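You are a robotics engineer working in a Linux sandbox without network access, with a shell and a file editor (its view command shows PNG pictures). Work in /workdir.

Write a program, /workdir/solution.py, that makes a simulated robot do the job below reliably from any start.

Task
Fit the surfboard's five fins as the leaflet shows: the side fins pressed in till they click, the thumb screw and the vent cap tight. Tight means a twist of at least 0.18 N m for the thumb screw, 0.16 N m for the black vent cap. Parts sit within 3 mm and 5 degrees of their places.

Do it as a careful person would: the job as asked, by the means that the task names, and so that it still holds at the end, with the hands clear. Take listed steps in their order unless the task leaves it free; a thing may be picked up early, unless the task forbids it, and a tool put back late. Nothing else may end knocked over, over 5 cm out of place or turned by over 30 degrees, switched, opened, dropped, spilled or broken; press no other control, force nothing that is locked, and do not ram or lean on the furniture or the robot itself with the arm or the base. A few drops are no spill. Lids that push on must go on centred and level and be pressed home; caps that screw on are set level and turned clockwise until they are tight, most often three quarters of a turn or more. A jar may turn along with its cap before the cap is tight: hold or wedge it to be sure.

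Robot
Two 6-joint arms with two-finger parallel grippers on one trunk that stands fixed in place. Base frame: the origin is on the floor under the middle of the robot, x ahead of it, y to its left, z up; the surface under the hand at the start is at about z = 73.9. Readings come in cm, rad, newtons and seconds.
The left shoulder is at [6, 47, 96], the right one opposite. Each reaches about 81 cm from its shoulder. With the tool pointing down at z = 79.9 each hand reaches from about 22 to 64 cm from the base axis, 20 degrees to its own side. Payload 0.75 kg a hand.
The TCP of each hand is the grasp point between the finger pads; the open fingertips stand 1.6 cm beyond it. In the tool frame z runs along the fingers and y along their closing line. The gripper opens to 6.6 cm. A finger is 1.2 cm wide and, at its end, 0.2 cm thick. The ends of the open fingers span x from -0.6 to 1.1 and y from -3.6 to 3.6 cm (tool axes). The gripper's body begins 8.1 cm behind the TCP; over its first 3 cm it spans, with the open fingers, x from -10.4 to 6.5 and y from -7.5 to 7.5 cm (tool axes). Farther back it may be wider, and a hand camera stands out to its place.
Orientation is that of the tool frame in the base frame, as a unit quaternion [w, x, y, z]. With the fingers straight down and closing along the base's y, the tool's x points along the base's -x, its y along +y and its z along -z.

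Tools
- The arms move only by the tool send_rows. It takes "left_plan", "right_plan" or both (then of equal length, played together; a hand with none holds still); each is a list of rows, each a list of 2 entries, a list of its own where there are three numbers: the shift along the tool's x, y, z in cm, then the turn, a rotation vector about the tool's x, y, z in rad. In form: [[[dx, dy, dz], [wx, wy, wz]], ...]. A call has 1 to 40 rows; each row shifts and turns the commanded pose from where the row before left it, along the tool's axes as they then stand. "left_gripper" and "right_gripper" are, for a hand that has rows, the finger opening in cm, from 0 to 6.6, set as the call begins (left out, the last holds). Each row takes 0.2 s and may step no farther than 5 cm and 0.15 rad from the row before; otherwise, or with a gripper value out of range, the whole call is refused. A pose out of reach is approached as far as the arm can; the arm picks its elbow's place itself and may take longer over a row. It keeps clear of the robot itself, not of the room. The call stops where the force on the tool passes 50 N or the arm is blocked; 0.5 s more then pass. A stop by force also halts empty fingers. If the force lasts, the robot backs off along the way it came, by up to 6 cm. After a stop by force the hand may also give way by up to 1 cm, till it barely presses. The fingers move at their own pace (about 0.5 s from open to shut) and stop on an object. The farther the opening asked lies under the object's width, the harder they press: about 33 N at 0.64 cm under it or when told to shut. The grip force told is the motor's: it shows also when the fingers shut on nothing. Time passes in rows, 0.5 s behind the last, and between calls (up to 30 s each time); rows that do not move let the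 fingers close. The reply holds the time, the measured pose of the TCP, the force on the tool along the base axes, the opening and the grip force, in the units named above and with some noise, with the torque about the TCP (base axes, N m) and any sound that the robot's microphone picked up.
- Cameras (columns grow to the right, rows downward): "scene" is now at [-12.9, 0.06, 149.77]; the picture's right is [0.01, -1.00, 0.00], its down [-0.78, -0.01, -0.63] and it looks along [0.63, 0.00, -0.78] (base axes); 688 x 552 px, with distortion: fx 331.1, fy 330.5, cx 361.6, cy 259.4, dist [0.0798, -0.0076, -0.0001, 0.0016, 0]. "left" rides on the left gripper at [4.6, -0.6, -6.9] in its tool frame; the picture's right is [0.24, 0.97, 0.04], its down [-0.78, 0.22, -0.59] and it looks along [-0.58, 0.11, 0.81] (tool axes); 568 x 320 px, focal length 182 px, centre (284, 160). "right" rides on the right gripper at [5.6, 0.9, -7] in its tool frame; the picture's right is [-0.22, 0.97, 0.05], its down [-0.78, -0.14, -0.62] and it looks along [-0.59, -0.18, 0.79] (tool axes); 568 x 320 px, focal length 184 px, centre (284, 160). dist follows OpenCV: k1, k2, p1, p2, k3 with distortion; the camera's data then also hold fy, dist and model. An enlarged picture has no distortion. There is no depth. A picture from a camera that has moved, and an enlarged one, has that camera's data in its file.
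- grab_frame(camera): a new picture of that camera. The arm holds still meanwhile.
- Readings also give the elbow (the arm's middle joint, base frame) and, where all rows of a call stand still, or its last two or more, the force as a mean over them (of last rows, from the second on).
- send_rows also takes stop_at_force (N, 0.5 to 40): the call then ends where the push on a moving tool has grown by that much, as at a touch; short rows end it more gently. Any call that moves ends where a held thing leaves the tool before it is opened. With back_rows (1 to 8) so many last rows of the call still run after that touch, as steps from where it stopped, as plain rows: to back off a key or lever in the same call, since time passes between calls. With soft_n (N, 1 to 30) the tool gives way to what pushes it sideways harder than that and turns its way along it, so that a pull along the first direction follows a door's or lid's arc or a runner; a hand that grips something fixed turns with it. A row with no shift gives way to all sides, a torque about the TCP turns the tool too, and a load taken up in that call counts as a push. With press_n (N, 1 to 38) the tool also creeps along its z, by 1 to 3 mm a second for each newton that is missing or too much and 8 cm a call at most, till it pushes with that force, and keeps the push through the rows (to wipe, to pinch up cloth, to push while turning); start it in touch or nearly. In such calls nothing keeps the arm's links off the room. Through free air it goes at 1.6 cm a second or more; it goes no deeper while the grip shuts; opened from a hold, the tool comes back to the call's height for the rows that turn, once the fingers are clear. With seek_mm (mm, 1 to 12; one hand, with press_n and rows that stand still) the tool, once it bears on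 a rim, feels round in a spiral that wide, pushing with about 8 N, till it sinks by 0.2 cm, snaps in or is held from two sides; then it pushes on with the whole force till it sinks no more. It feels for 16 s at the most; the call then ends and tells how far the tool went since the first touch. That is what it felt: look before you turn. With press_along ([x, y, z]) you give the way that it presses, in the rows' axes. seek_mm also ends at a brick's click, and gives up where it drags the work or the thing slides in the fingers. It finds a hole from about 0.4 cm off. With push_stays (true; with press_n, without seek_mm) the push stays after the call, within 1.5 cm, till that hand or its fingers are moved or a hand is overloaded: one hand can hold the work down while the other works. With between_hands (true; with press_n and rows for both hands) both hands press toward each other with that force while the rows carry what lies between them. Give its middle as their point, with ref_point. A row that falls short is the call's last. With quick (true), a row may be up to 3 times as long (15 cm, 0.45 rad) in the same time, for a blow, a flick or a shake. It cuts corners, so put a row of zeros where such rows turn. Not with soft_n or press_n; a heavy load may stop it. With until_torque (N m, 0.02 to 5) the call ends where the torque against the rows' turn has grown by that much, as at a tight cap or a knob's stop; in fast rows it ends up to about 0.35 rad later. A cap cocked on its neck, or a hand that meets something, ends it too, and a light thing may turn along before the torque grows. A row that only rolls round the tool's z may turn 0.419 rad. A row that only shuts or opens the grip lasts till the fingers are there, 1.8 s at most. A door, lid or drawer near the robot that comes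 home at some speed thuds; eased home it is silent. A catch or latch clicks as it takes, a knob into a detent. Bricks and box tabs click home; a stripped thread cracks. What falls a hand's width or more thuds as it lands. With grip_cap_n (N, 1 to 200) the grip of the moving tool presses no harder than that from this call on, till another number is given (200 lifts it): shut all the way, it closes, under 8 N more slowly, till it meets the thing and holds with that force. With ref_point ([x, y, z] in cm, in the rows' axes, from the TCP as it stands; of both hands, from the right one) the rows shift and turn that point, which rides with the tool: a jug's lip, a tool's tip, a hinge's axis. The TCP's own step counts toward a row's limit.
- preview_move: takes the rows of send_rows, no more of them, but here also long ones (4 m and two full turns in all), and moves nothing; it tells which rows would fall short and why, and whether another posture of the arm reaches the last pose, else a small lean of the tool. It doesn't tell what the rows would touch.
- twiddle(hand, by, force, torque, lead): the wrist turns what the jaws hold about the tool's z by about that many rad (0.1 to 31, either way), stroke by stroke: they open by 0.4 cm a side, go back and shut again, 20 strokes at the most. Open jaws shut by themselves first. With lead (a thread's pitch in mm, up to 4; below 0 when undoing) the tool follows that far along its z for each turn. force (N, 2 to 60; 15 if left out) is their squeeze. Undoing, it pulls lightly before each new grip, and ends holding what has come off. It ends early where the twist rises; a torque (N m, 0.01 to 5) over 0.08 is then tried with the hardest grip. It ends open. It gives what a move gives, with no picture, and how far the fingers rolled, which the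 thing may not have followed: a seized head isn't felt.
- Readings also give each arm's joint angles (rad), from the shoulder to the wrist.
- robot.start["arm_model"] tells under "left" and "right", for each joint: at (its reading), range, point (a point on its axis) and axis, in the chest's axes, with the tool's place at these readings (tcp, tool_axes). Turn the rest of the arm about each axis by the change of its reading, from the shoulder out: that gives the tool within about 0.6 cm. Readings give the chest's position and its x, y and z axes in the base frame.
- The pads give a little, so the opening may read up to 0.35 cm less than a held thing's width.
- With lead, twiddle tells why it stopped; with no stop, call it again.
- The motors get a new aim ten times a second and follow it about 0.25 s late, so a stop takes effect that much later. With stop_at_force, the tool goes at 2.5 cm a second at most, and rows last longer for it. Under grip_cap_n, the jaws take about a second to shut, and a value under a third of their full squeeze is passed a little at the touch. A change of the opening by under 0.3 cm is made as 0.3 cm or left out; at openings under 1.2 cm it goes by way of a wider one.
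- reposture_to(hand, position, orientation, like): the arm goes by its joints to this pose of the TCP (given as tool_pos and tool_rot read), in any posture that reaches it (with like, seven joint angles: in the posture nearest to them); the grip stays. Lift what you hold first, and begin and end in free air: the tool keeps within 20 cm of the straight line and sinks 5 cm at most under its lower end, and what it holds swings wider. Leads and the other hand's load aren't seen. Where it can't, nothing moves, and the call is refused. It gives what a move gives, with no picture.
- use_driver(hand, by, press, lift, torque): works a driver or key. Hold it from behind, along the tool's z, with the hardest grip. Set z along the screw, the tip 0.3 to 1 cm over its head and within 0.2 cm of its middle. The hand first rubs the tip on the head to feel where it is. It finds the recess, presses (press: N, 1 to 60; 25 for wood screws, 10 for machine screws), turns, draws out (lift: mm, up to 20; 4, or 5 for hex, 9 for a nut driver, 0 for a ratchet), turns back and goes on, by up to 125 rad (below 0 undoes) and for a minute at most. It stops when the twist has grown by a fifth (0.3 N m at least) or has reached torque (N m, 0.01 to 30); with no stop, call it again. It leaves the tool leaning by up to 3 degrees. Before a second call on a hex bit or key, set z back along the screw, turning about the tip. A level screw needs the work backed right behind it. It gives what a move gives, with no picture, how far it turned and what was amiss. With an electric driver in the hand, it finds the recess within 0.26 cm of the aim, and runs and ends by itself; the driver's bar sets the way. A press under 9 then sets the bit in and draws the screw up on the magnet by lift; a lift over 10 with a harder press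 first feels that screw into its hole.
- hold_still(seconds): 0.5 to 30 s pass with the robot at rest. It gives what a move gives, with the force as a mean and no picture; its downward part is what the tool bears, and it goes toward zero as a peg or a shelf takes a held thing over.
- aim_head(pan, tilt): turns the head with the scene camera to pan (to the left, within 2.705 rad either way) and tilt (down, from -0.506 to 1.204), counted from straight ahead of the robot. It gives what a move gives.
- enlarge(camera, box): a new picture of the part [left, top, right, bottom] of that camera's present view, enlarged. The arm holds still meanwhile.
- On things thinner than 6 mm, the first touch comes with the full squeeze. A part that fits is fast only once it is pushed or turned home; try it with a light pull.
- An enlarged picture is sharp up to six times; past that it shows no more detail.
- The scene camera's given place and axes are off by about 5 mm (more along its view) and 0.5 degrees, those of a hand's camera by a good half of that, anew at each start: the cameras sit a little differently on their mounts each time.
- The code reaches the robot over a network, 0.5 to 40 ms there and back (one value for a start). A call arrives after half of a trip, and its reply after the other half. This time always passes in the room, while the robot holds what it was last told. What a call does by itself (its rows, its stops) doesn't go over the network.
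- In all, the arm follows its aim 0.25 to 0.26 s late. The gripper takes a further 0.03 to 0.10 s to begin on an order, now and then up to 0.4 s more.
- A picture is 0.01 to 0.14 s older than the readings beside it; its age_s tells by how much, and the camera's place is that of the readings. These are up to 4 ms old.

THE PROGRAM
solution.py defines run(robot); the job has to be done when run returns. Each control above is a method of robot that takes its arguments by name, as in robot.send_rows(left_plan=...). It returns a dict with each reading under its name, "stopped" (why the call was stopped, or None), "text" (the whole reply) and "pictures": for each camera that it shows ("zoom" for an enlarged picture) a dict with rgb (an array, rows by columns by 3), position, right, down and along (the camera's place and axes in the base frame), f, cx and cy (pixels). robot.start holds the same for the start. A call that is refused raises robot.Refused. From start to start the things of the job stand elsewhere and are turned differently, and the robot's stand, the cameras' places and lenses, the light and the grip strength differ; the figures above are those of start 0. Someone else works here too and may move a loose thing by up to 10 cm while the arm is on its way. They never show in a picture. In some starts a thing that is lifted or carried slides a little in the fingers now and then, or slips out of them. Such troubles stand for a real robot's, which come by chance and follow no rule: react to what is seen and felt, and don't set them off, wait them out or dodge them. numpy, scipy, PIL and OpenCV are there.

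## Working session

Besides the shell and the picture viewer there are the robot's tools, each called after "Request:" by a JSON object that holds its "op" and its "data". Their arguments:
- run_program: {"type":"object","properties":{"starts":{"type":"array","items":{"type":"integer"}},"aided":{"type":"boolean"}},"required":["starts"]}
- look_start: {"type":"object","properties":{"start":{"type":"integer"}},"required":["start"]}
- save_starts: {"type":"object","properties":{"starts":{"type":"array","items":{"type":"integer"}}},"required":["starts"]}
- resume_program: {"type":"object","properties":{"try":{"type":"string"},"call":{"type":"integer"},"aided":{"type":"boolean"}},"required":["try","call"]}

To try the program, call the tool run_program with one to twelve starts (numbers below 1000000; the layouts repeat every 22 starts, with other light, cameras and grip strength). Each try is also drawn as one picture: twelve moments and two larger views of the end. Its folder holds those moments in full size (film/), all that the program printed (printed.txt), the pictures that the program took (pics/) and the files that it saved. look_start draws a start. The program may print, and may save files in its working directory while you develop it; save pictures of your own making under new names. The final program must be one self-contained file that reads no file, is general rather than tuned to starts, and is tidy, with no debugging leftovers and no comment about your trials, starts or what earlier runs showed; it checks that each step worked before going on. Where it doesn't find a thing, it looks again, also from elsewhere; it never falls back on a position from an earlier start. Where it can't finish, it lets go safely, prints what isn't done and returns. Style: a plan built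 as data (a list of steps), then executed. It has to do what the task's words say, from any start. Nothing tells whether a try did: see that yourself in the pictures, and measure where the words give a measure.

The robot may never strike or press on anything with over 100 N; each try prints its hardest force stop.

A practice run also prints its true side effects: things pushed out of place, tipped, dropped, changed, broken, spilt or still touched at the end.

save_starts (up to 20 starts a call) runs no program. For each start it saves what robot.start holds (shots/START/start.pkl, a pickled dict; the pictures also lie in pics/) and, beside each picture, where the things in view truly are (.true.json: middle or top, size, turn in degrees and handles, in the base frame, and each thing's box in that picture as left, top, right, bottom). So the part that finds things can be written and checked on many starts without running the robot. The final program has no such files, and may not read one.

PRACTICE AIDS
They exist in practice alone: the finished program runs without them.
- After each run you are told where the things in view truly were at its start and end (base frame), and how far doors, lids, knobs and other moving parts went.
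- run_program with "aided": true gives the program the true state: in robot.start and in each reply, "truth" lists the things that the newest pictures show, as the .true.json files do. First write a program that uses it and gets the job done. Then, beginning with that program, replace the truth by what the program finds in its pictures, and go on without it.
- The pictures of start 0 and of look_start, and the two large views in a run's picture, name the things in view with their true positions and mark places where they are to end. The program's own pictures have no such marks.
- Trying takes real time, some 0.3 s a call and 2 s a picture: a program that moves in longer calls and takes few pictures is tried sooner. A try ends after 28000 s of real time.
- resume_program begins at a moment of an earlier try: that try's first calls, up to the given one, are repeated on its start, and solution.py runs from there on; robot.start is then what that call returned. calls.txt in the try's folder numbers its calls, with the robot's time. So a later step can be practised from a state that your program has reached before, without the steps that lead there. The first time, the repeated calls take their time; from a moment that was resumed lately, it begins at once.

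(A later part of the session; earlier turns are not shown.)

```bash
cd /workdir && cat src/60_knobs.py
```

```text
# ---------------------------------------------------------------- thumb screw and vent cap

class KnobWork:
    """The right hand stands the screw holder on the board's tail, where the left can reach the knobs."""

    STANDS = [(4, -9), (6, -8.5), (8, -8), (1.5, -9.5), (9.5, -7.5)]     # in the board's frame
    HOLD = np.array([.22, 0, 1.25])     # a held knob's middle in the tool frame
    FROM_TOP = rad(145)                 # the least angle between its axis and the tool's at which it can be set in
    # A knob follows a twist slowly. It is tight once, of so many steps, so many have borne that much more than asked.
    PROOFS = [(0, 50, .16), (0, 120, .1), (0, 200, .06), (0, 300, .02), (450, 50, .02)]

    def __init__(self, rig, fins):
        self.rig, self.fins = rig, fins
        self.waiting, self.block, self.home = list(Block.SEATS), None, None
        self.tips = .35         # how far over the holder's foot the fingertips take it
        self.height = None      # of the knob that stands in its hole
        self.felt = []          # the torques that it has borne, step by step
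        self.before = {}        # the head's picture from before each knob was taken
        self.asides = itertools.cycle([(0, 0, 0), (-4, -7, 0), (-3, 8, 0), (6, -4, 0)])     # to look for one from

    def stored(self, name):
        """A knob and its pose in the holder."""
        knob = Knob(name, self.rig.size)
        return knob, frame(place=knob.size * Block.SEATS[name] * X + knob.stored * Z)

    def parts(self):
        """The holder and the knobs that are still in it, with their poses in its frame."""
        return [(Block(self.rig.size), frame()), *map(self.stored, self.waiting)]

    def find_holder(self):
        """Look for the holder where it was last, then all over the bench and the board's tail."""
        rig, shape = self.rig, Block(self.rig.size)
        if self.block:
            last = self.block.pose
            with contextlib.suppress(Missing):
                below = upright(np.r_[last[:2, 3], rig.ground(last[:3, 3]) + shape.depth], yaw_of(last))
                return self.see_holder(Part(rig, shape, below))
        places = grid((22, -50), (74, 30), 0, .5).reshape(-1, 3)
        places[:, 2] = rig.ground(places) + shape.depth
        yaws = rad(np.arange(0, 360, 5)) if self.waiting else yaw_of(self.block.pose) + rad(np.arange(-90, 90, 5))
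        for picture in rig.surveys(places):
            for _, pose in search(self.parts(), [picture], places, turn(yaws[:, None] * Z), .3)[:8]:
                with contextlib.suppress(Missing):
                    return self.see_holder(Part(rig, shape, pose))
        raise Missing("the screw holder is not to be seen")

    def see_holder(self, block, arm=None):
        """Correct the standing holder's pose; with the arm over it, that must be known well."""
        spread, reaches, least = (.15, (.5, .3, .15), .3) if arm else (.5, (1.2, .8, .5, .3, .15), .6)
        body = Body(block.shape, block.pose, (spread, spread, .05, .005, .005, spread / 5))
        pose = self.rig.measure(body, "where it was", arm, reaches, least)
        block.put(upright(pose[:3, 3], yaw_of(pose)))
        self.block = block
        self.fins.clutter = np.concatenate([carry(block.pose @ seat, shape.points) for shape, seat in self.parts()])

    def grip_on_holder(self, along, lean, side):
        """The right hand's pose across the holder, with the fingertips just clear of what it stands on."""
        hand = hand_pose(0 * X, 180, lean, side)
        tips = carry(hand, np.concatenate([corners(loft)[:4] for loft in gripper_lofts(6.6)[:2]]))
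        lowest = np.r_[tips[:, :2].mean(0), tips[:, 2].min()]
        return shifted(hand, (along, 0, self.tips - self.block.shape.depth) - lowest)

    def plan_move(self, start, goals):
        """The room (cm) that the best way of moving the holder leaves, its grip and its goal."""
        arm, obstacles = self.rig.right, self.fins.obstacles()

        def room(hand):
            hands = [shifted(hand, up * Z) for up in (0, 3, 6, 9)]
            return min(1.8, 30 * arm.leeway(*hands[:2]), *(clearance(each, 6.6, obstacles) for each in hands))

        best, leans = (-np.inf, None, None), (-20, -30, -10, -40, 0, -48, 10)
        for side, along, lean in itertools.product((0, 7, -7, 14, -14), (0, -2, 2, -4, 4), leans):
            grip = self.grip_on_holder(along, lean, side)
            flaw = .05 * abs(side) + .05 * abs(along) + .003 * abs(lean + 20)
            at_start = room(start @ grip) if 1.8 - flaw > best[0] else -np.inf
            for rank, goal in enumerate(goals):
                if at_start - flaw - .02 * rank > best[0]:
                    best = max(best, (min(at_start, room(goal @ grip)) - flaw - .02 * rank, grip, goal),
                               key=lambda choice: choice[0])
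        return best

    def move_holder(self, grip, goal):
        rig, arm, block = self.rig, self.rig.right, self.block
        over = rig.bench + 19.5 * rig.size
        if not rig.carried:
            arm.travel(arm.reachable(shifted(block.pose @ grip, 6 * Z), 0), over, 6.6)
            for _ in range(2):
                self.see_holder(block, arm)
                arm.move(shifted(block.pose @ grip, 3 * Z), 1., within=.12)
            if not arm.move(block.pose @ grip, .6, within=.15):
                self.tips = np.clip(self.tips + gap(block.pose @ grip, arm.pose())[2], .35, 1.45)
            block.clasp(arm)
            rig.carried, self.home = block, block.pose if self.home is None else self.home
        if norm(goal[:3, 3] - block.pose[:3, 3]) > 4:
            arm.move(shifted(arm.pose(), 3 * Z), .6)
            arm.travel(block.hand_for(shifted(goal, 2.5 * Z)), over, step=1.5)
            block.see_in_hand(arm, (.5, .15, .3, .02, .1, .02), (.8, .5, .3, .15), 0)
        arm.move(block.hand_for(shifted(goal, .6 * Z)), .4, within=.2)
        block.sink(goal, .8)
        block.release(6.6)
        block.put(upright(np.r_[block.pose[:2, 3], goal[2, 3]], yaw_of(block.pose)))
        arm.move(shifted(arm.pose(), 3.5 * Z), .6)
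        rig.park(arm)
        self.find_holder()
        if norm(gap(self.block.pose, goal)[:3]) > 1.8:
            raise Trouble("the screw holder does not stand where it should")

    def beside(self, pose):
        """Poses of the holder that are a little farther from the fins."""
        return [nudged(pose, np.r_[2.8 * self.fins.holder[:3, 0], rad(yaw) * Z]) for yaw in (0, 15, -15)]

    def fetch_holder(self):
        rig = self.rig
        stands = [rig.board @ upright(rig.size * np.array([x, y, Block.HEIGHT]), np.pi) for x, y in self.STANDS]
        over_screw = self.stored("screw")[1] @ hand_pose((self.HOLD[2] + 3) * Z, 180)
        stands = [stand for stand in stands if rig.left.leeway(stand @ over_screw) > .05] or stands
        if rig.carried:
            return self.move_holder(None, max(stands, key=lambda stand: rig.right.leeway(self.block.hand_for(stand))))
        rig.park(rig.right)
        self.fins.find_holder()
        self.find_holder()
        room, grip, stand = self.plan_move(self.block.pose, stands)
        for enough in (.9, .3, 0):
            if room < enough:
                aside = max(self.beside(self.block.pose), key=lambda pose: self.plan_move(pose, stands)[0])
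                self.move_holder(*self.plan_move(self.block.pose, [aside])[1:])
                room, grip, stand = self.plan_move(self.block.pose, stands)
        self.move_holder(grip, stand)

    def return_holder(self):
        if self.rig.carried:
            return self.move_holder(None, self.beside(self.home)[0])
        self.fins.find_holder()
        self.find_holder()
        room, grip, goal = self.plan_move(self.block.pose, [self.home])
        if room < .9:
            room, grip, goal = self.plan_move(self.block.pose, [self.home, *self.beside(self.home)])
        self.move_holder(grip, goal)

    @staticmethod
    def hand_at(place, yaw, hold=HOLD, lean=0):
        return hand_pose(place, yaw, lean) @ frame(place=-hold)

    def best_turn(self, place, grip, rise):
        """A knob's upright pose there at which the left hand clears the fins and both cameras' views lie apart."""
        arm, obstacles = self.rig.left, self.fins.obstacles()
        to_head = unit(self.rig.head[:3, 3] - place)
        sight = place + np.arange(3, 25, .5)[:, None] * to_head

        def merit(pose):
            hands = pose @ grip, shifted(pose, rise * Z) @ grip
            apart = norm(unit((hands[0] @ arm.eye)[:3, 3] - place) - to_head)
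            return (min(1.5, 20 * arm.leeway(*hands), clearance(hands[0], 4.5, obstacles))
                    + .3 * min(2, *(clearance(hand, 3, sight) for hand in hands)) + .6 * min(apart, .8))

        return max((upright(place, rad(yaw)) for yaw in range(0, 360, 10)), key=merit)

    def surfaces(self):
        """Points all over the bench, the board and the holders, as far as the left hand reaches."""
        points = grid((24, -8), (64, 50), 0, .25).reshape(-1, 3)
        points[:, 2] = self.rig.ground(points)
        holders = (self.fins.holder, FinWork.HOLDER_HALF), (self.block.pose, (Block.LENGTH / 2, Block.WIDTH / 2))
        for top, half in holders:
            under = (abs(carry(inv(top), points)[:, :2]) / self.rig.size < half).all(1)
            points[:, 2] = np.maximum(points[:, 2], under * top[2, 3])
        return points

    def find_knob(self, name):
        """A knob is in the holder or, after a slip, where the head's picture has changed since it was taken."""
        rig, (shape, seat), places = self.rig, self.stored(name), self.surfaces()
        picture = rig.look("scene", places * (1, 1, 0) + rig.board[2, 3] * Z)
        change = picture.rgb - self.before.setdefault(name, picture).rgb
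        changed = blurred(norm(blurred(change, 1), axis=2) > 15, 4)
        rests = [shape.resting(tilt) for tilt in rad([0, 30, 55, 92, 180])]
        likely = [places[sample(changed, picture.project(places + rest[:3, 3])) > .5] for rest in rests]
        spots = np.concatenate(likely)
        if not len(spots):
            return Part(rig, shape, self.block.pose @ seat)
        rig.peer(rig.left, spots.mean(0) + next(self.asides))
        pictures = [rig.without_hands(rig.look(camera, np.r_[spots - 3, spots + 4])) for camera in ("scene", "left")]
        shape = LooseKnob(name, rig.size)
        guesses = [self.block.pose @ seat, frame(place=self.rim_of(name) + (shape.depth - shape.entry) * Z)]
        for rest, some in zip(rests, likely):
            turns = turn(rad(np.arange(0, 360, 15 if abs(rest[2, 2]) < .9 else 360))[:, None] * Z)
            if len(some):
                guesses += [pose @ rest for _, pose in search([(shape, rest)], pictures, some, turns, .2)]
        return self.match_knob(shape, pictures, guesses)

    def match_knob(self, shape, pictures, guesses):
        """Of the guesses, the knob is near the one at which it explains the most edges without leaving the ground."""
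        eye, fits = pictures[1].pose, []
        for guess in guesses:
            body, pictures[1].pose = Body(shape, guess, (.3, .08)), eye
            fit_outlines(pictures, [body, *self.rig.landmarks()], (.5, .3, .15), {"left": (.15, .004)})
            counts = {each.camera: len(shape.outline(carry(inv(body.pose), each.pose[:3, 3]))[0]) for each in pictures}
            explained = sum((body.seen[camera] - .5) * count for camera, count in counts.items())
            fits.append((explained - 20 * abs(gap(guess, body.pose)[2]), body.pose))
        evidence, pose = max(fits, key=lambda fit: fit[0])
        if evidence < 5:
            raise Missing(f"the {shape.title} is not to be seen where it fell")
        return Part(self.rig, shape, pose)

    def grip_on(self, knob):
        """The left hand's pose in the knob's frame: as nearly from its top as there is room for."""
        place, straight = knob.pose[:3, 3], self.hand_at(0 * X, 0)
        if not isinstance(knob.shape, LooseKnob):
            return inv(knob.pose) @ self.best_turn(place, straight, 2) @ straight
        ground = self.surfaces()[::3]
        others = [carry(self.block.pose @ seat, shape.points)
                  for shape, seat in self.parts() if shape.name != knob.shape.name]
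        obstacles = np.vstack([self.fins.obstacles(), ground[norm(ground - place, axis=1) < 6], *others])
        best = .05, None
        for lean, yaw in itertools.product(sorted(range(-170, 181, 10), key=abs), range(0, 360, 15)):
            grip, worth = self.hand_at(-.45 * (abs(lean) > 110) * Z, yaw, lean=lean), 1 - abs(lean) / 250
            if worth > best[0]:
                room = self.rig.room(self.rig.left, knob.pose @ grip, knob.shape.thick + 1.6, obstacles, .5)
                best = max(best, (worth * min(1, 2 * room - .6), grip), key=lambda choice: choice[0])
        if best[1] is None:
            raise Trouble(f"the {knob.shape.title} lies out of reach")
        return best[1]

    def see_knob(self, knob, arm=None):
        body = Body(knob.shape, knob.pose, knob.shape.SPREAD)
        knob.put(self.rig.measure(body, "where it was", arm, (.6, .4, .25, .15), .5))

    def pick(self, name):
        rig, arm = self.rig, self.rig.left
        self.find_holder()
        knob = self.find_knob(name)
        with contextlib.suppress(Missing):
            self.see_knob(knob)
        grip = self.grip_on(knob)
        arm.travel(backed(knob.pose @ grip, 3), rig.board[2, 3] + 17, knob.shape.thick + 1.6)
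        for back in (1.5, 0, 0):
            self.see_knob(knob, arm)
            arm.move(backed(knob.pose @ grip, back), .5, within=.07)
        knob.clasp(arm)
        rig.carried = knob
        arm.move(shifted(arm.pose(), 2.5 * Z), .3)
        return knob

    def lay_down(self, knob):
        """Lay the knob on the board, as nearly on its tip and rim as there is room for, its top toward the arm."""
        rig, shape, obstacles = self.rig, knob.shape, np.r_[self.fins.obstacles(), self.fins.clutter]
        spot = carry(rig.board, rig.size * np.array([-12, -7, 0]))

        def merit(pose):
            room = rig.room(rig.left, knob.hand_for(pose), shape.thick + 2, obstacles, .5)
            toward = pose[:3, 2] @ unit(rig.left.shoulder - spot)
            return min(.6, room) - .2 * abs(tilt_of(pose) - rad(57)) + .07 * toward

        turned = (hand_pose(spot, yaw, lean) @ knob.seat for yaw in range(0, 360, 15) for lean in range(-60, 61, 5))
        poses = (frame(pose[:3, :3], spot + shape.resting(tilt_of(pose))[:3, 3]) for pose in turned)
        knob.set_down(max(poses, key=merit))

    def rim_of(self, name):
        """The top of a knob's hole; the thumb screw's leads through the red fin's plate."""
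        return self.rig.seat(name)[:3, 3] + Fin.PLATE[3] * self.rig.size * (name == "screw") * Z

    def set_in(self, knob):
        rig, arm, shape = self.rig, self.rig.left, knob.shape
        mouth = self.best_turn(self.rim_of(shape.name) + shape.depth * Z, inv(knob.seat), -1)
        arm.travel(knob.hand_for(shifted(mouth, 2 * Z)), rig.board[2, 3] + 19)
        arm.move(knob.hand_for(shifted(mouth, .8 * Z)), .5, within=.12)
        for spread, short in ((.15, .25), (.2, .3), (.3, .35)):
            rig.locate(arm)
            knob.see_in_hand(arm, (.2, .2, .2, .02, .02, .001), (.6, .4, .25, .15), .3)
            if tilt_of(knob.seat) < self.FROM_TOP:
                raise Trouble(f"the {shape.title} has swung round in the fingers")
            arm.move(knob.hand_for(shifted(mouth, .3 * Z)), .5, within=.07)
            if knob.feel_in(mouth, shape.entry - short, spread):
                return knob.sink(mouth, 1.6)
            knob.lift_off(mouth, .8)
        raise Trouble(f"the {shape.title} does not go into its hole")

    def insert(self, name):
        """Bring the knob from the holder, or from where it has fallen, and stand it in its hole."""
        knob = self.rig.carried or self.pick(name)
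        if tilt_of(knob.seat) < self.FROM_TOP:
            self.lay_down(knob)
            raise Trouble(f"the {knob.shape.title} has to be taken anew from its top")
        self.set_in(knob)
        self.height, self.felt = knob.pose[2, 3], []
        knob.release(knob.shape.thick + 1.3)
        self.waiting.remove(name)

    def see_set(self, shape, arm=None):
        """Where the knob is that stands in its hole."""
        pose = frame(place=np.r_[self.rig.seat(shape.name)[:2, 3], self.height])
        pose = self.rig.measure(Body(shape, pose, (.03, .03, .3, .001, .001, .001)), "in its hole", arm, (.5, .3, .15))
        self.height = pose[2, 3]
        return pose[:3, 3]

    def is_loose(self):
        return max(self.felt[-5 if len(self.felt) < 30 else -25:], default=0) < .1

    def is_tight(self, torque):
        borne = np.sort(np.convolve([0, *self.felt], np.ones(8) / 8))[::-1]
        return any(len(self.felt) > steps and borne[:count].sum() / count > torque + margin
                   for steps, count, margin in self.PROOFS)

    def stroke(self, knob, hold, torque):
        """Turn the held knob clockwise: fast till it resists, then in small steps whose torques are noted."""
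        arm, end, felt = knob.arm, knob.arm.low[5] + .05, self.felt
        arm.relax(2 * self.is_loose())
        if self.is_loose() and arm.roll_to(end, hold, .1, until_torque=.09):
            return
        place, step = knob.pose[:3, 3], .04
        for count in range(60):
            arm.roll_to(arm.command[5] - step, hold, rest=5)
            felt.append(arm.reading("ft_torque")[2])
            step = np.clip((min(max(felt[-12:]) + .07, torque + .26) - felt[-1]) / 6, 0, .04)
            wandered, loose = norm(knob.pose[:3, 3] - place) > .25, count > 5 and self.is_loose()
            if wandered or loose or arm.command[5] < end or self.is_tight(torque):
                return

    def tighten(self, name, torque):
        """Screw the knob down stroke by stroke.

        Once it resists, it is gripped as deep as the fingertips allow; if it stays short of
        tight for long, every other stroke takes it with another part of the pads."""
        rig, arm, shape = self.rig, self.rig.left, Knob(name, self.rig.size)
        place = np.r_[rig.seat(name)[:2, 3], self.height]
        if norm(arm.pose()[:3, 3] - place) > 3 or tilt_of(arm.pose()) < rad(172):
            grip = self.hand_at(0 * X, 0)
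            arm.travel(backed(self.best_turn(place, grip, 1) @ grip, 1.5), rig.board[2, 3] + 19, shape.thick + 1.3)
        looking = arm.joints()[5]

        def centre(height, hold=self.HOLD, within=None):
            arm.move(self.hand_at(place + height * Z, np.degrees(yaw_of(arm.pose())), hold), .3, within=within)

        for count in range(24):
            place, hold = self.see_set(shape, arm), self.HOLD.copy()
            if not self.is_loose():
                hold[0] += .3 * (count % 2) * (len(self.felt) > 150)
                hold[2] = np.clip(1.92 + self.rim_of(name)[2] - place[2], .7, hold[2])
            if norm(carry(arm.pose(), self.HOLD) - place - .3 * Z) > .35:
                centre(.3, within=.15)
            arm.roll_to(arm.high[5] - .08, 0 * X)
            centre(0, hold, .07)
            knob = Part(rig, shape, frame(place=place))
            knob.clasp(arm)
            self.stroke(knob, hold, torque)
            arm.grip(shape.thick + 1.5)
            if self.is_tight(torque):
                self.height = None
                arm.move(shifted(arm.pose(), 4 * Z), 1.)
                return rig.park(arm)
            centre(.3)
            arm.roll_to(looking, 0 * X)
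        raise Trouble(f"the {shape.title} does not come tight")
```

Request:
{"op": "run_program", "data": {"starts": [144,145,146,147,148,149,150,151,152,153,155,156]}}

```text
start 144: the program ran to its end; ended at 1509 s after 999 calls; force stops 0; side effects: none; picture: runs/056_start144/film.png
truly, at the start (base frame, cm): red centre fin middle [52.4, -1.6, 81.1], turned -85.0 degrees; orange fin middle [29.3, -5.5, 80.1], turned -85.0 degrees; orange fin middle [35.0, -5.1, 80.1], turned -85.0 degrees; yellow fin middle [40.7, -4.3, 78.9], turned -85.0 degrees; yellow fin middle [46.3, -3.8, 78.9], turned -85.0 degrees; thumb screw middle [45.7, -16.1, 75.6], turned 103.0 degrees; black vent cap middle [51.3, -17.2, 75.6], turned 171.0 degrees; fin holder middle [40.6, -3.4, 74.3], turned -85.0 degrees; screw holder middle [48.5, -16.6, 74.2], turned -101.0 degrees
truly, at the end (base frame, cm): red centre fin middle [47.5, 27.6, 87.2], turned -86.0 degrees; orange fin middle [32.3, 41.3, 86.3], turned -86.0 degrees; orange fin middle [60.8, 43.1, 86.3], turned -86.0 degrees; yellow fin middle [36.7, 29.5, 85.0], turned -86.0 degrees; yellow fin middle [57.9, 30.8, 85.0], turned -86.0 degrees; thumb screw middle [46.9, 36.3, 82.2], turned 133.0 degrees; black vent cap middle [46.1, 49.1, 81.9], turned 168.0 degrees; screw holder middle [48.7, -19.2, 74.2], turned -85.0 degrees
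All five fins are fitted, and the thumb screw and the vent cap are tight.

start 145: the program ran to its end; ended at 1849 s after 1239 calls; force stops 0; side effects: none; picture: runs/056_start145/film.png
truly, at the start (base frame, cm): red centre fin middle [62.0, -7.9, 81.2], turned -90.0 degrees; orange fin middle [39.2, -10.1, 80.2], turned -90.0 degrees; orange fin middle [44.8, -10.1, 80.2], turned -90.0 degrees; yellow fin middle [50.4, -9.7, 79.0], turned -90.0 degrees; yellow fin middle [56.0, -9.7, 79.0], turned -90.0 degrees; thumb screw middle [46.3, -24.4, 75.7], turned -52.0 degrees; black vent cap middle [51.6, -22.8, 75.7], turned -126.0 degrees; screw holder middle [48.9, -23.6, 74.4], turned -73.0 degrees; fin holder middle [50.4, -8.8, 74.5], turned -90.0 degrees
truly, at the end (base frame, cm): red centre fin middle [50.7, 14.2, 87.1], turned -85.0 degrees; orange fin middle [35.5, 27.3, 86.2], turned -85.0 degrees; orange fin middle [63.3, 29.7, 86.2], turned -85.0 degrees; yellow fin middle [40.1, 15.8, 84.9], turned -85.0 degrees; yellow fin middle [60.8, 17.6, 84.9], turned -85.0 degrees; thumb screw middle [49.9, 22.8, 82.2], turned 120.0 degrees; black vent cap middle [48.8, 35.3, 81.9], turned 89.0 degrees; screw holder middle [49.0, -23.4, 74.4], turned -73.0 degrees
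All five fins are fitted, and the thumb screw and the vent cap are tight.

start 146: the program ran to its end; ended at 1631 s after 1067 calls; force stops 0; side effects: none; picture: runs/056_start146/film.png
truly, at the start (base frame, cm): red centre fin middle [57.8, 0.0, 83.2], turned -74.0 degrees; orange fin middle [35.5, -8.6, 82.2], turned -74.0 degrees; orange fin middle [41.1, -7.0, 82.2], turned -74.0 degrees; yellow fin middle [46.7, -5.1, 80.9], turned -74.0 degrees; yellow fin middle [52.3, -3.4, 80.9], turned -74.0 degrees; thumb screw middle [42.4, -24.3, 77.5], turned 21.0 degrees; black vent cap middle [48.1, -25.7, 77.5], turned -1.0 degrees; screw holder middle [45.3, -25.0, 76.1], turned -104.0 degrees; fin holder middle [46.4, -4.1, 76.2], turned -74.0 degrees
truly, at the end (base frame, cm): red centre fin middle [50.3, 16.8, 89.4], turned -91.0 degrees; orange fin middle [35.8, 31.9, 88.5], turned -90.0 degrees; orange fin middle [65.0, 31.6, 88.5], turned -91.0 degrees; yellow fin middle [39.4, 19.5, 87.2], turned -90.0 degrees; yellow fin middle [61.2, 19.3, 87.2], turned -91.0 degrees; thumb screw middle [50.4, 25.7, 84.3], turned -110.0 degrees; black vent cap middle [50.5, 38.9, 83.9], turned 154.0 degrees; screw holder middle [45.2, -25.0, 76.1], turned -104.0 degrees
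All five fins are fitted, and the thumb screw and the vent cap are tight.

start 147: the program ran to its end; ended at 499 s after 333 calls; force stops 0; side effects: none; picture: runs/056_start147/film.png
truly, at the start (base frame, cm): red centre fin middle [62.3, -9.8, 82.3], turned -102.0 degrees; orange fin middle [38.6, -6.8, 81.3], turned -102.0 degrees; orange fin middle [44.3, -8.0, 81.3], turned -102.0 degrees; yellow fin middle [50.1, -9.0, 80.0], turned -102.0 degrees; yellow fin middle [55.7, -10.2, 80.0], turned -102.0 degrees; thumb screw middle [43.0, -26.0, 76.6], turned 43.0 degrees; black vent cap middle [48.3, -23.8, 76.6], turned -30.0 degrees; screw holder middle [45.7, -24.9, 75.3], turned -68.0 degrees; fin holder middle [50.3, -8.0, 75.4], turned -102.0 degrees
truly, at the end (base frame, cm): red centre fin middle [55.1, 18.5, 88.5], turned -93.0 degrees; orange fin middle [38.6, -6.8, 81.3], turned -102.0 degrees; orange fin middle [44.3, -8.0, 81.3], turned -102.0 degrees; yellow fin middle [50.1, -9.0, 80.0], turned -102.0 degrees; yellow fin middle [55.8, -10.2, 80.0], turned -102.0 degrees; thumb screw middle [54.0, 27.2, 84.6], turned -79.0 degrees; black vent cap middle [46.2, 18.9, 85.4], turned 35.0 degrees
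set the thumb screw in: something has slipped out of the left hand
tighten the thumb screw: the thumb screw is not to be seen in its hole
tighten the thumb screw: the thumb screw is not to be seen in its hole
tighten the thumb screw: the thumb screw is not to be seen in its hole
tighten the thumb screw: the thumb screw is not to be seen in its hole
tighten the thumb screw: the thumb screw is not to be seen in its hole
tighten the thumb screw: the thumb screw is not to be seen in its hole
Not done: tighten the thumb screw; set the vent cap in; tighten the vent cap; put the screw holder back; set the far rear fin in; press the far rear fin till it clicks; set the near rear fin in; press the near rear fin till it clicks; set the far front fin in; press the far front fin till it clicks; set the near front fin in; press the near front fin till it clicks.

start 148: the program ran to its end; ended at 1629 s after 1114 calls; force stops 0; side effects: none; picture: runs/056_start148/film.png
truly, at the start (base frame, cm): red centre fin middle [55.9, -2.7, 82.8], turned -89.0 degrees; orange fin middle [32.5, -5.3, 81.8], turned -89.0 degrees; orange fin middle [38.2, -5.1, 81.8], turned -89.0 degrees; yellow fin middle [44.0, -4.7, 80.5], turned -89.0 degrees; yellow fin middle [49.7, -4.6, 80.5], turned -89.0 degrees; thumb screw middle [32.6, -27.1, 77.2], turned -162.0 degrees; black vent cap middle [38.0, -29.2, 77.2], turned 168.0 degrees; screw holder middle [35.3, -28.2, 75.9], turned -111.0 degrees; fin holder middle [44.0, -3.8, 76.0], turned -89.0 degrees; leaflet middle [75.1, -31.1, 87.3], turned -106.0 degrees
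truly, at the end (base frame, cm): red centre fin middle [50.8, 16.1, 89.0], turned -90.0 degrees; orange fin middle [36.4, 30.9, 88.0], turned -90.0 degrees; orange fin middle [65.2, 30.9, 88.0], turned -90.0 degrees; yellow fin middle [40.1, 18.7, 86.7], turned -90.0 degrees; yellow fin middle [61.5, 18.7, 86.7], turned -90.0 degrees; thumb screw middle [50.8, 24.9, 83.9], turned -178.0 degrees; black vent cap middle [50.8, 37.9, 83.6], turned -54.0 degrees; screw holder middle [35.6, -28.2, 75.9], turned -110.0 degrees
All five fins are fitted, and the thumb screw and the vent cap are tight.

start 149: the program ran to its end; ended at 1592 s after 1027 calls; force stops 0; side effects: none; picture: runs/056_start149/film.png
truly, at the start (base frame, cm): red centre fin middle [54.7, -1.8, 83.1], turned -84.0 degrees; orange fin middle [31.2, -6.4, 82.1], turned -84.0 degrees; orange fin middle [37.0, -5.8, 82.1], turned -84.0 degrees; yellow fin middle [42.8, -4.8, 80.8], turned -84.0 degrees; yellow fin middle [48.6, -4.2, 80.8], turned -84.0 degrees; thumb screw middle [45.0, -22.9, 77.4], turned -148.0 degrees; black vent cap middle [50.8, -21.8, 77.4], turned 152.0 degrees; fin holder middle [42.7, -3.9, 76.1], turned -84.0 degrees; screw holder middle [47.9, -22.3, 76.0], turned -80.0 degrees
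truly, at the end (base frame, cm): red centre fin middle [52.0, 18.6, 89.3], turned -90.0 degrees; orange fin middle [37.4, 33.7, 88.3], turned -90.0 degrees; orange fin middle [66.7, 33.5, 88.3], turned -90.0 degrees; yellow fin middle [41.0, 21.3, 87.0], turned -90.0 degrees; yellow fin middle [62.9, 21.2, 87.0], turned -90.0 degrees; thumb screw middle [52.0, 27.6, 84.2], turned -68.0 degrees; black vent cap middle [52.1, 40.7, 83.8], turned 109.0 degrees; screw holder middle [48.1, -22.3, 76.0], turned -80.0 degrees
All five fins are fitted, and the thumb screw and the vent cap are tight.

start 150: the program ran to its end; ended at 1525 s after 982 calls; force stops 0; side effects: none; picture: runs/056_start150/film.png
truly, at the start (base frame, cm): red centre fin middle [57.8, 0.1, 82.5], turned -84.0 degrees; orange fin middle [32.1, -5.1, 81.4], turned -84.0 degrees; orange fin middle [38.4, -4.4, 81.4], turned -84.0 degrees; yellow fin middle [44.8, -3.4, 80.0], turned -84.0 degrees; yellow fin middle [51.1, -2.6, 80.0], turned -84.0 degrees; thumb screw middle [34.8, -21.0, 76.3], turned 161.0 degrees; black vent cap middle [40.3, -17.7, 76.3], turned 62.0 degrees; screw holder middle [37.5, -19.4, 74.8], turned -59.0 degrees; fin holder middle [44.6, -2.3, 74.9], turned -84.0 degrees
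truly, at the end (base frame, cm): red centre fin middle [48.6, 22.5, 89.3], turned -83.0 degrees; orange fin middle [30.8, 36.8, 88.3], turned -83.0 degrees; orange fin middle [62.5, 40.6, 88.3], turned -83.0 degrees; yellow fin middle [36.4, 23.8, 86.8], turned -83.0 degrees; yellow fin middle [60.1, 26.7, 86.8], turned -83.0 degrees; thumb screw middle [47.4, 32.1, 83.7], turned -58.0 degrees; black vent cap middle [45.7, 46.4, 83.3], turned 90.0 degrees; screw holder middle [37.8, -19.3, 74.8], turned -59.0 degrees
All five fins are fitted, and the thumb screw and the vent cap are tight.

start 151: the program ran to its end; ended at 1553 s after 1004 calls; force stops 0; side effects: none; picture: runs/056_start151/film.png
truly, at the start (base frame, cm): red centre fin middle [60.4, -6.2, 83.1], turned -90.0 degrees; orange fin middle [36.3, -8.3, 82.1], turned -90.0 degrees; orange fin middle [42.2, -8.3, 82.1], turned -90.0 degrees; yellow fin middle [48.1, -8.0, 80.8], turned -90.0 degrees; yellow fin middle [54.0, -8.0, 80.8], turned -90.0 degrees; thumb screw middle [39.7, -20.4, 77.4], turned 160.0 degrees; black vent cap middle [45.1, -22.9, 77.4], turned 56.0 degrees; screw holder middle [42.4, -21.6, 76.0], turned -115.0 degrees; fin holder middle [48.1, -7.0, 76.1], turned -90.0 degrees
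truly, at the end (base frame, cm): red centre fin middle [52.1, 21.3, 89.4], turned -87.0 degrees; orange fin middle [36.7, 35.7, 88.4], turned -88.0 degrees; orange fin middle [66.1, 36.9, 88.4], turned -87.0 degrees; yellow fin middle [41.0, 23.4, 87.1], turned -88.0 degrees; yellow fin middle [62.9, 24.3, 87.1], turned -87.0 degrees; thumb screw middle [51.7, 30.2, 84.2], turned 88.0 degrees; black vent cap middle [51.1, 43.5, 83.9], turned 9.0 degrees; screw holder middle [42.6, -24.4, 76.0], turned -101.0 degrees
All five fins are fitted, and the thumb screw and the vent cap are tight.

start 152: the program ran to its end; ended at 1658 s after 1072 calls; force stops 0; side effects: none; picture: runs/056_start152/film.png
truly, at the start (base frame, cm): red centre fin middle [62.7, -15.9, 80.9], turned -122.0 degrees; orange fin middle [42.5, -5.5, 79.9], turned -122.0 degrees; orange fin middle [47.2, -8.5, 79.9], turned -122.0 degrees; yellow fin middle [52.0, -11.2, 78.7], turned -122.0 degrees; yellow fin middle [56.7, -14.2, 78.7], turned -122.0 degrees; thumb screw middle [38.4, -30.2, 75.5], turned -175.0 degrees; black vent cap middle [43.8, -29.3, 75.5], turned 166.0 degrees; screw holder middle [41.1, -29.7, 74.2], turned -81.0 degrees; fin holder middle [52.5, -10.4, 74.3], turned -122.0 degrees
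truly, at the end (base frame, cm): red centre fin middle [51.5, 13.9, 86.8], turned -94.0 degrees; orange fin middle [38.6, 29.1, 85.9], turned -94.0 degrees; orange fin middle [66.3, 27.1, 85.9], turned -94.0 degrees; yellow fin middle [41.3, 17.2, 84.7], turned -94.0 degrees; yellow fin middle [61.9, 15.7, 84.7], turned -94.0 degrees; thumb screw middle [52.1, 22.4, 82.0], turned 1.0 degrees; black vent cap middle [52.9, 34.9, 81.6], turned 152.0 degrees; screw holder middle [41.3, -29.8, 74.2], turned -81.0 degrees
bring the screw holder within reach: something has slipped out of the right hand
All five fins are fitted, and the thumb screw and the vent cap are tight.

start 153: the program ran to its end; ended at 1857 s after 1205 calls; force stops 0; side effects: none; picture: runs/056_start153/film.png
truly, at the start (base frame, cm): red centre fin middle [52.9, 3.7, 82.0], turned -93.0 degrees; orange fin middle [29.4, 2.7, 81.0], turned -93.0 degrees; orange fin middle [35.1, 2.4, 81.0], turned -93.0 degrees; yellow fin middle [40.8, 2.5, 79.7], turned -93.0 degrees; yellow fin middle [46.6, 2.2, 79.7], turned -93.0 degrees; thumb screw middle [49.8, -14.0, 76.4], turned -127.0 degrees; black vent cap middle [54.4, -17.5, 76.4], turned -89.0 degrees; fin holder middle [40.9, 3.4, 75.1], turned -93.0 degrees; screw holder middle [52.1, -15.8, 75.0], turned -127.0 degrees
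truly, at the end (base frame, cm): red centre fin middle [51.1, 20.7, 88.1], turned -94.0 degrees; orange fin middle [37.7, 36.3, 87.1], turned -94.0 degrees; orange fin middle [66.3, 34.5, 87.1], turned -94.0 degrees; yellow fin middle [40.5, 23.9, 85.9], turned -94.0 degrees; yellow fin middle [61.9, 22.6, 85.9], turned -94.0 degrees; thumb screw middle [51.6, 29.5, 83.1], turned -156.0 degrees; black vent cap middle [52.4, 42.4, 82.7], turned -161.0 degrees
All five fins are fitted, and the thumb screw and the vent cap are tight.

start 155: the program ran to its end; ended at 1813 s after 1169 calls; force stops 0; side effects: none; picture: runs/056_start155/film.png
truly, at the start (base frame, cm): red centre fin middle [54.8, -4.9, 81.4], turned -89.0 degrees; orange fin middle [31.9, -7.3, 80.4], turned -89.0 degrees; orange fin middle [37.5, -7.2, 80.4], turned -89.0 degrees; yellow fin middle [43.1, -6.8, 79.2], turned -89.0 degrees; yellow fin middle [48.8, -6.7, 79.2], turned -89.0 degrees; thumb screw middle [48.5, -23.2, 75.9], turned -1.0 degrees; black vent cap middle [53.1, -20.0, 75.9], turned 69.0 degrees; screw holder middle [50.8, -21.6, 74.6], turned -55.0 degrees; fin holder middle [43.1, -5.9, 74.7], turned -89.0 degrees
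truly, at the end (base frame, cm): red centre fin middle [49.1, 21.1, 87.4], turned -88.0 degrees; orange fin middle [34.4, 34.9, 86.5], turned -88.0 degrees; orange fin middle [62.5, 36.1, 86.5], turned -87.0 degrees; yellow fin middle [38.5, 23.2, 85.2], turned -88.0 degrees; yellow fin middle [59.5, 24.0, 85.2], turned -88.0 degrees; thumb screw middle [48.7, 29.7, 82.5], turned 77.0 degrees; black vent cap middle [48.2, 42.4, 82.1], turned 32.0 degrees; screw holder middle [50.9, -21.5, 74.6], turned -54.0 degrees
All five fins are fitted, and the thumb screw and the vent cap are tight.

start 156: the program ran to its end; ended at 1551 s after 970 calls; force stops 0; side effects: none; picture: runs/056_start156/film.png
truly, at the start (base frame, cm): red centre fin middle [60.5, -6.5, 82.2], turned -86.0 degrees; orange fin middle [37.5, -10.0, 81.2], turned -86.0 degrees; orange fin middle [43.2, -9.7, 81.2], turned -86.0 degrees; yellow fin middle [48.8, -9.0, 80.0], turned -87.0 degrees; yellow fin middle [54.5, -8.6, 80.0], turned -86.0 degrees; thumb screw middle [37.4, -24.3, 76.7], turned -58.0 degrees; black vent cap middle [42.7, -26.5, 76.7], turned -79.0 degrees; screw holder middle [40.1, -25.4, 75.4], turned -113.0 degrees; fin holder middle [48.7, -8.1, 75.5], turned -86.0 degrees
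truly, at the end (base frame, cm): red centre fin middle [49.4, 19.6, 88.3], turned -88.0 degrees; orange fin middle [34.9, 33.8, 87.3], turned -88.0 degrees; orange fin middle [63.3, 34.5, 87.3], turned -89.0 degrees; yellow fin middle [38.8, 21.9, 86.1], turned -89.0 degrees; yellow fin middle [60.0, 22.4, 86.1], turned -89.0 degrees; thumb screw middle [49.2, 28.3, 83.3], turned -84.0 degrees; black vent cap middle [48.9, 41.1, 83.0], turned 78.0 degrees; screw holder middle [40.2, -25.4, 75.4], turned -113.0 degrees
All five fins are fitted, and the thumb screw and the vent cap are tight.
```

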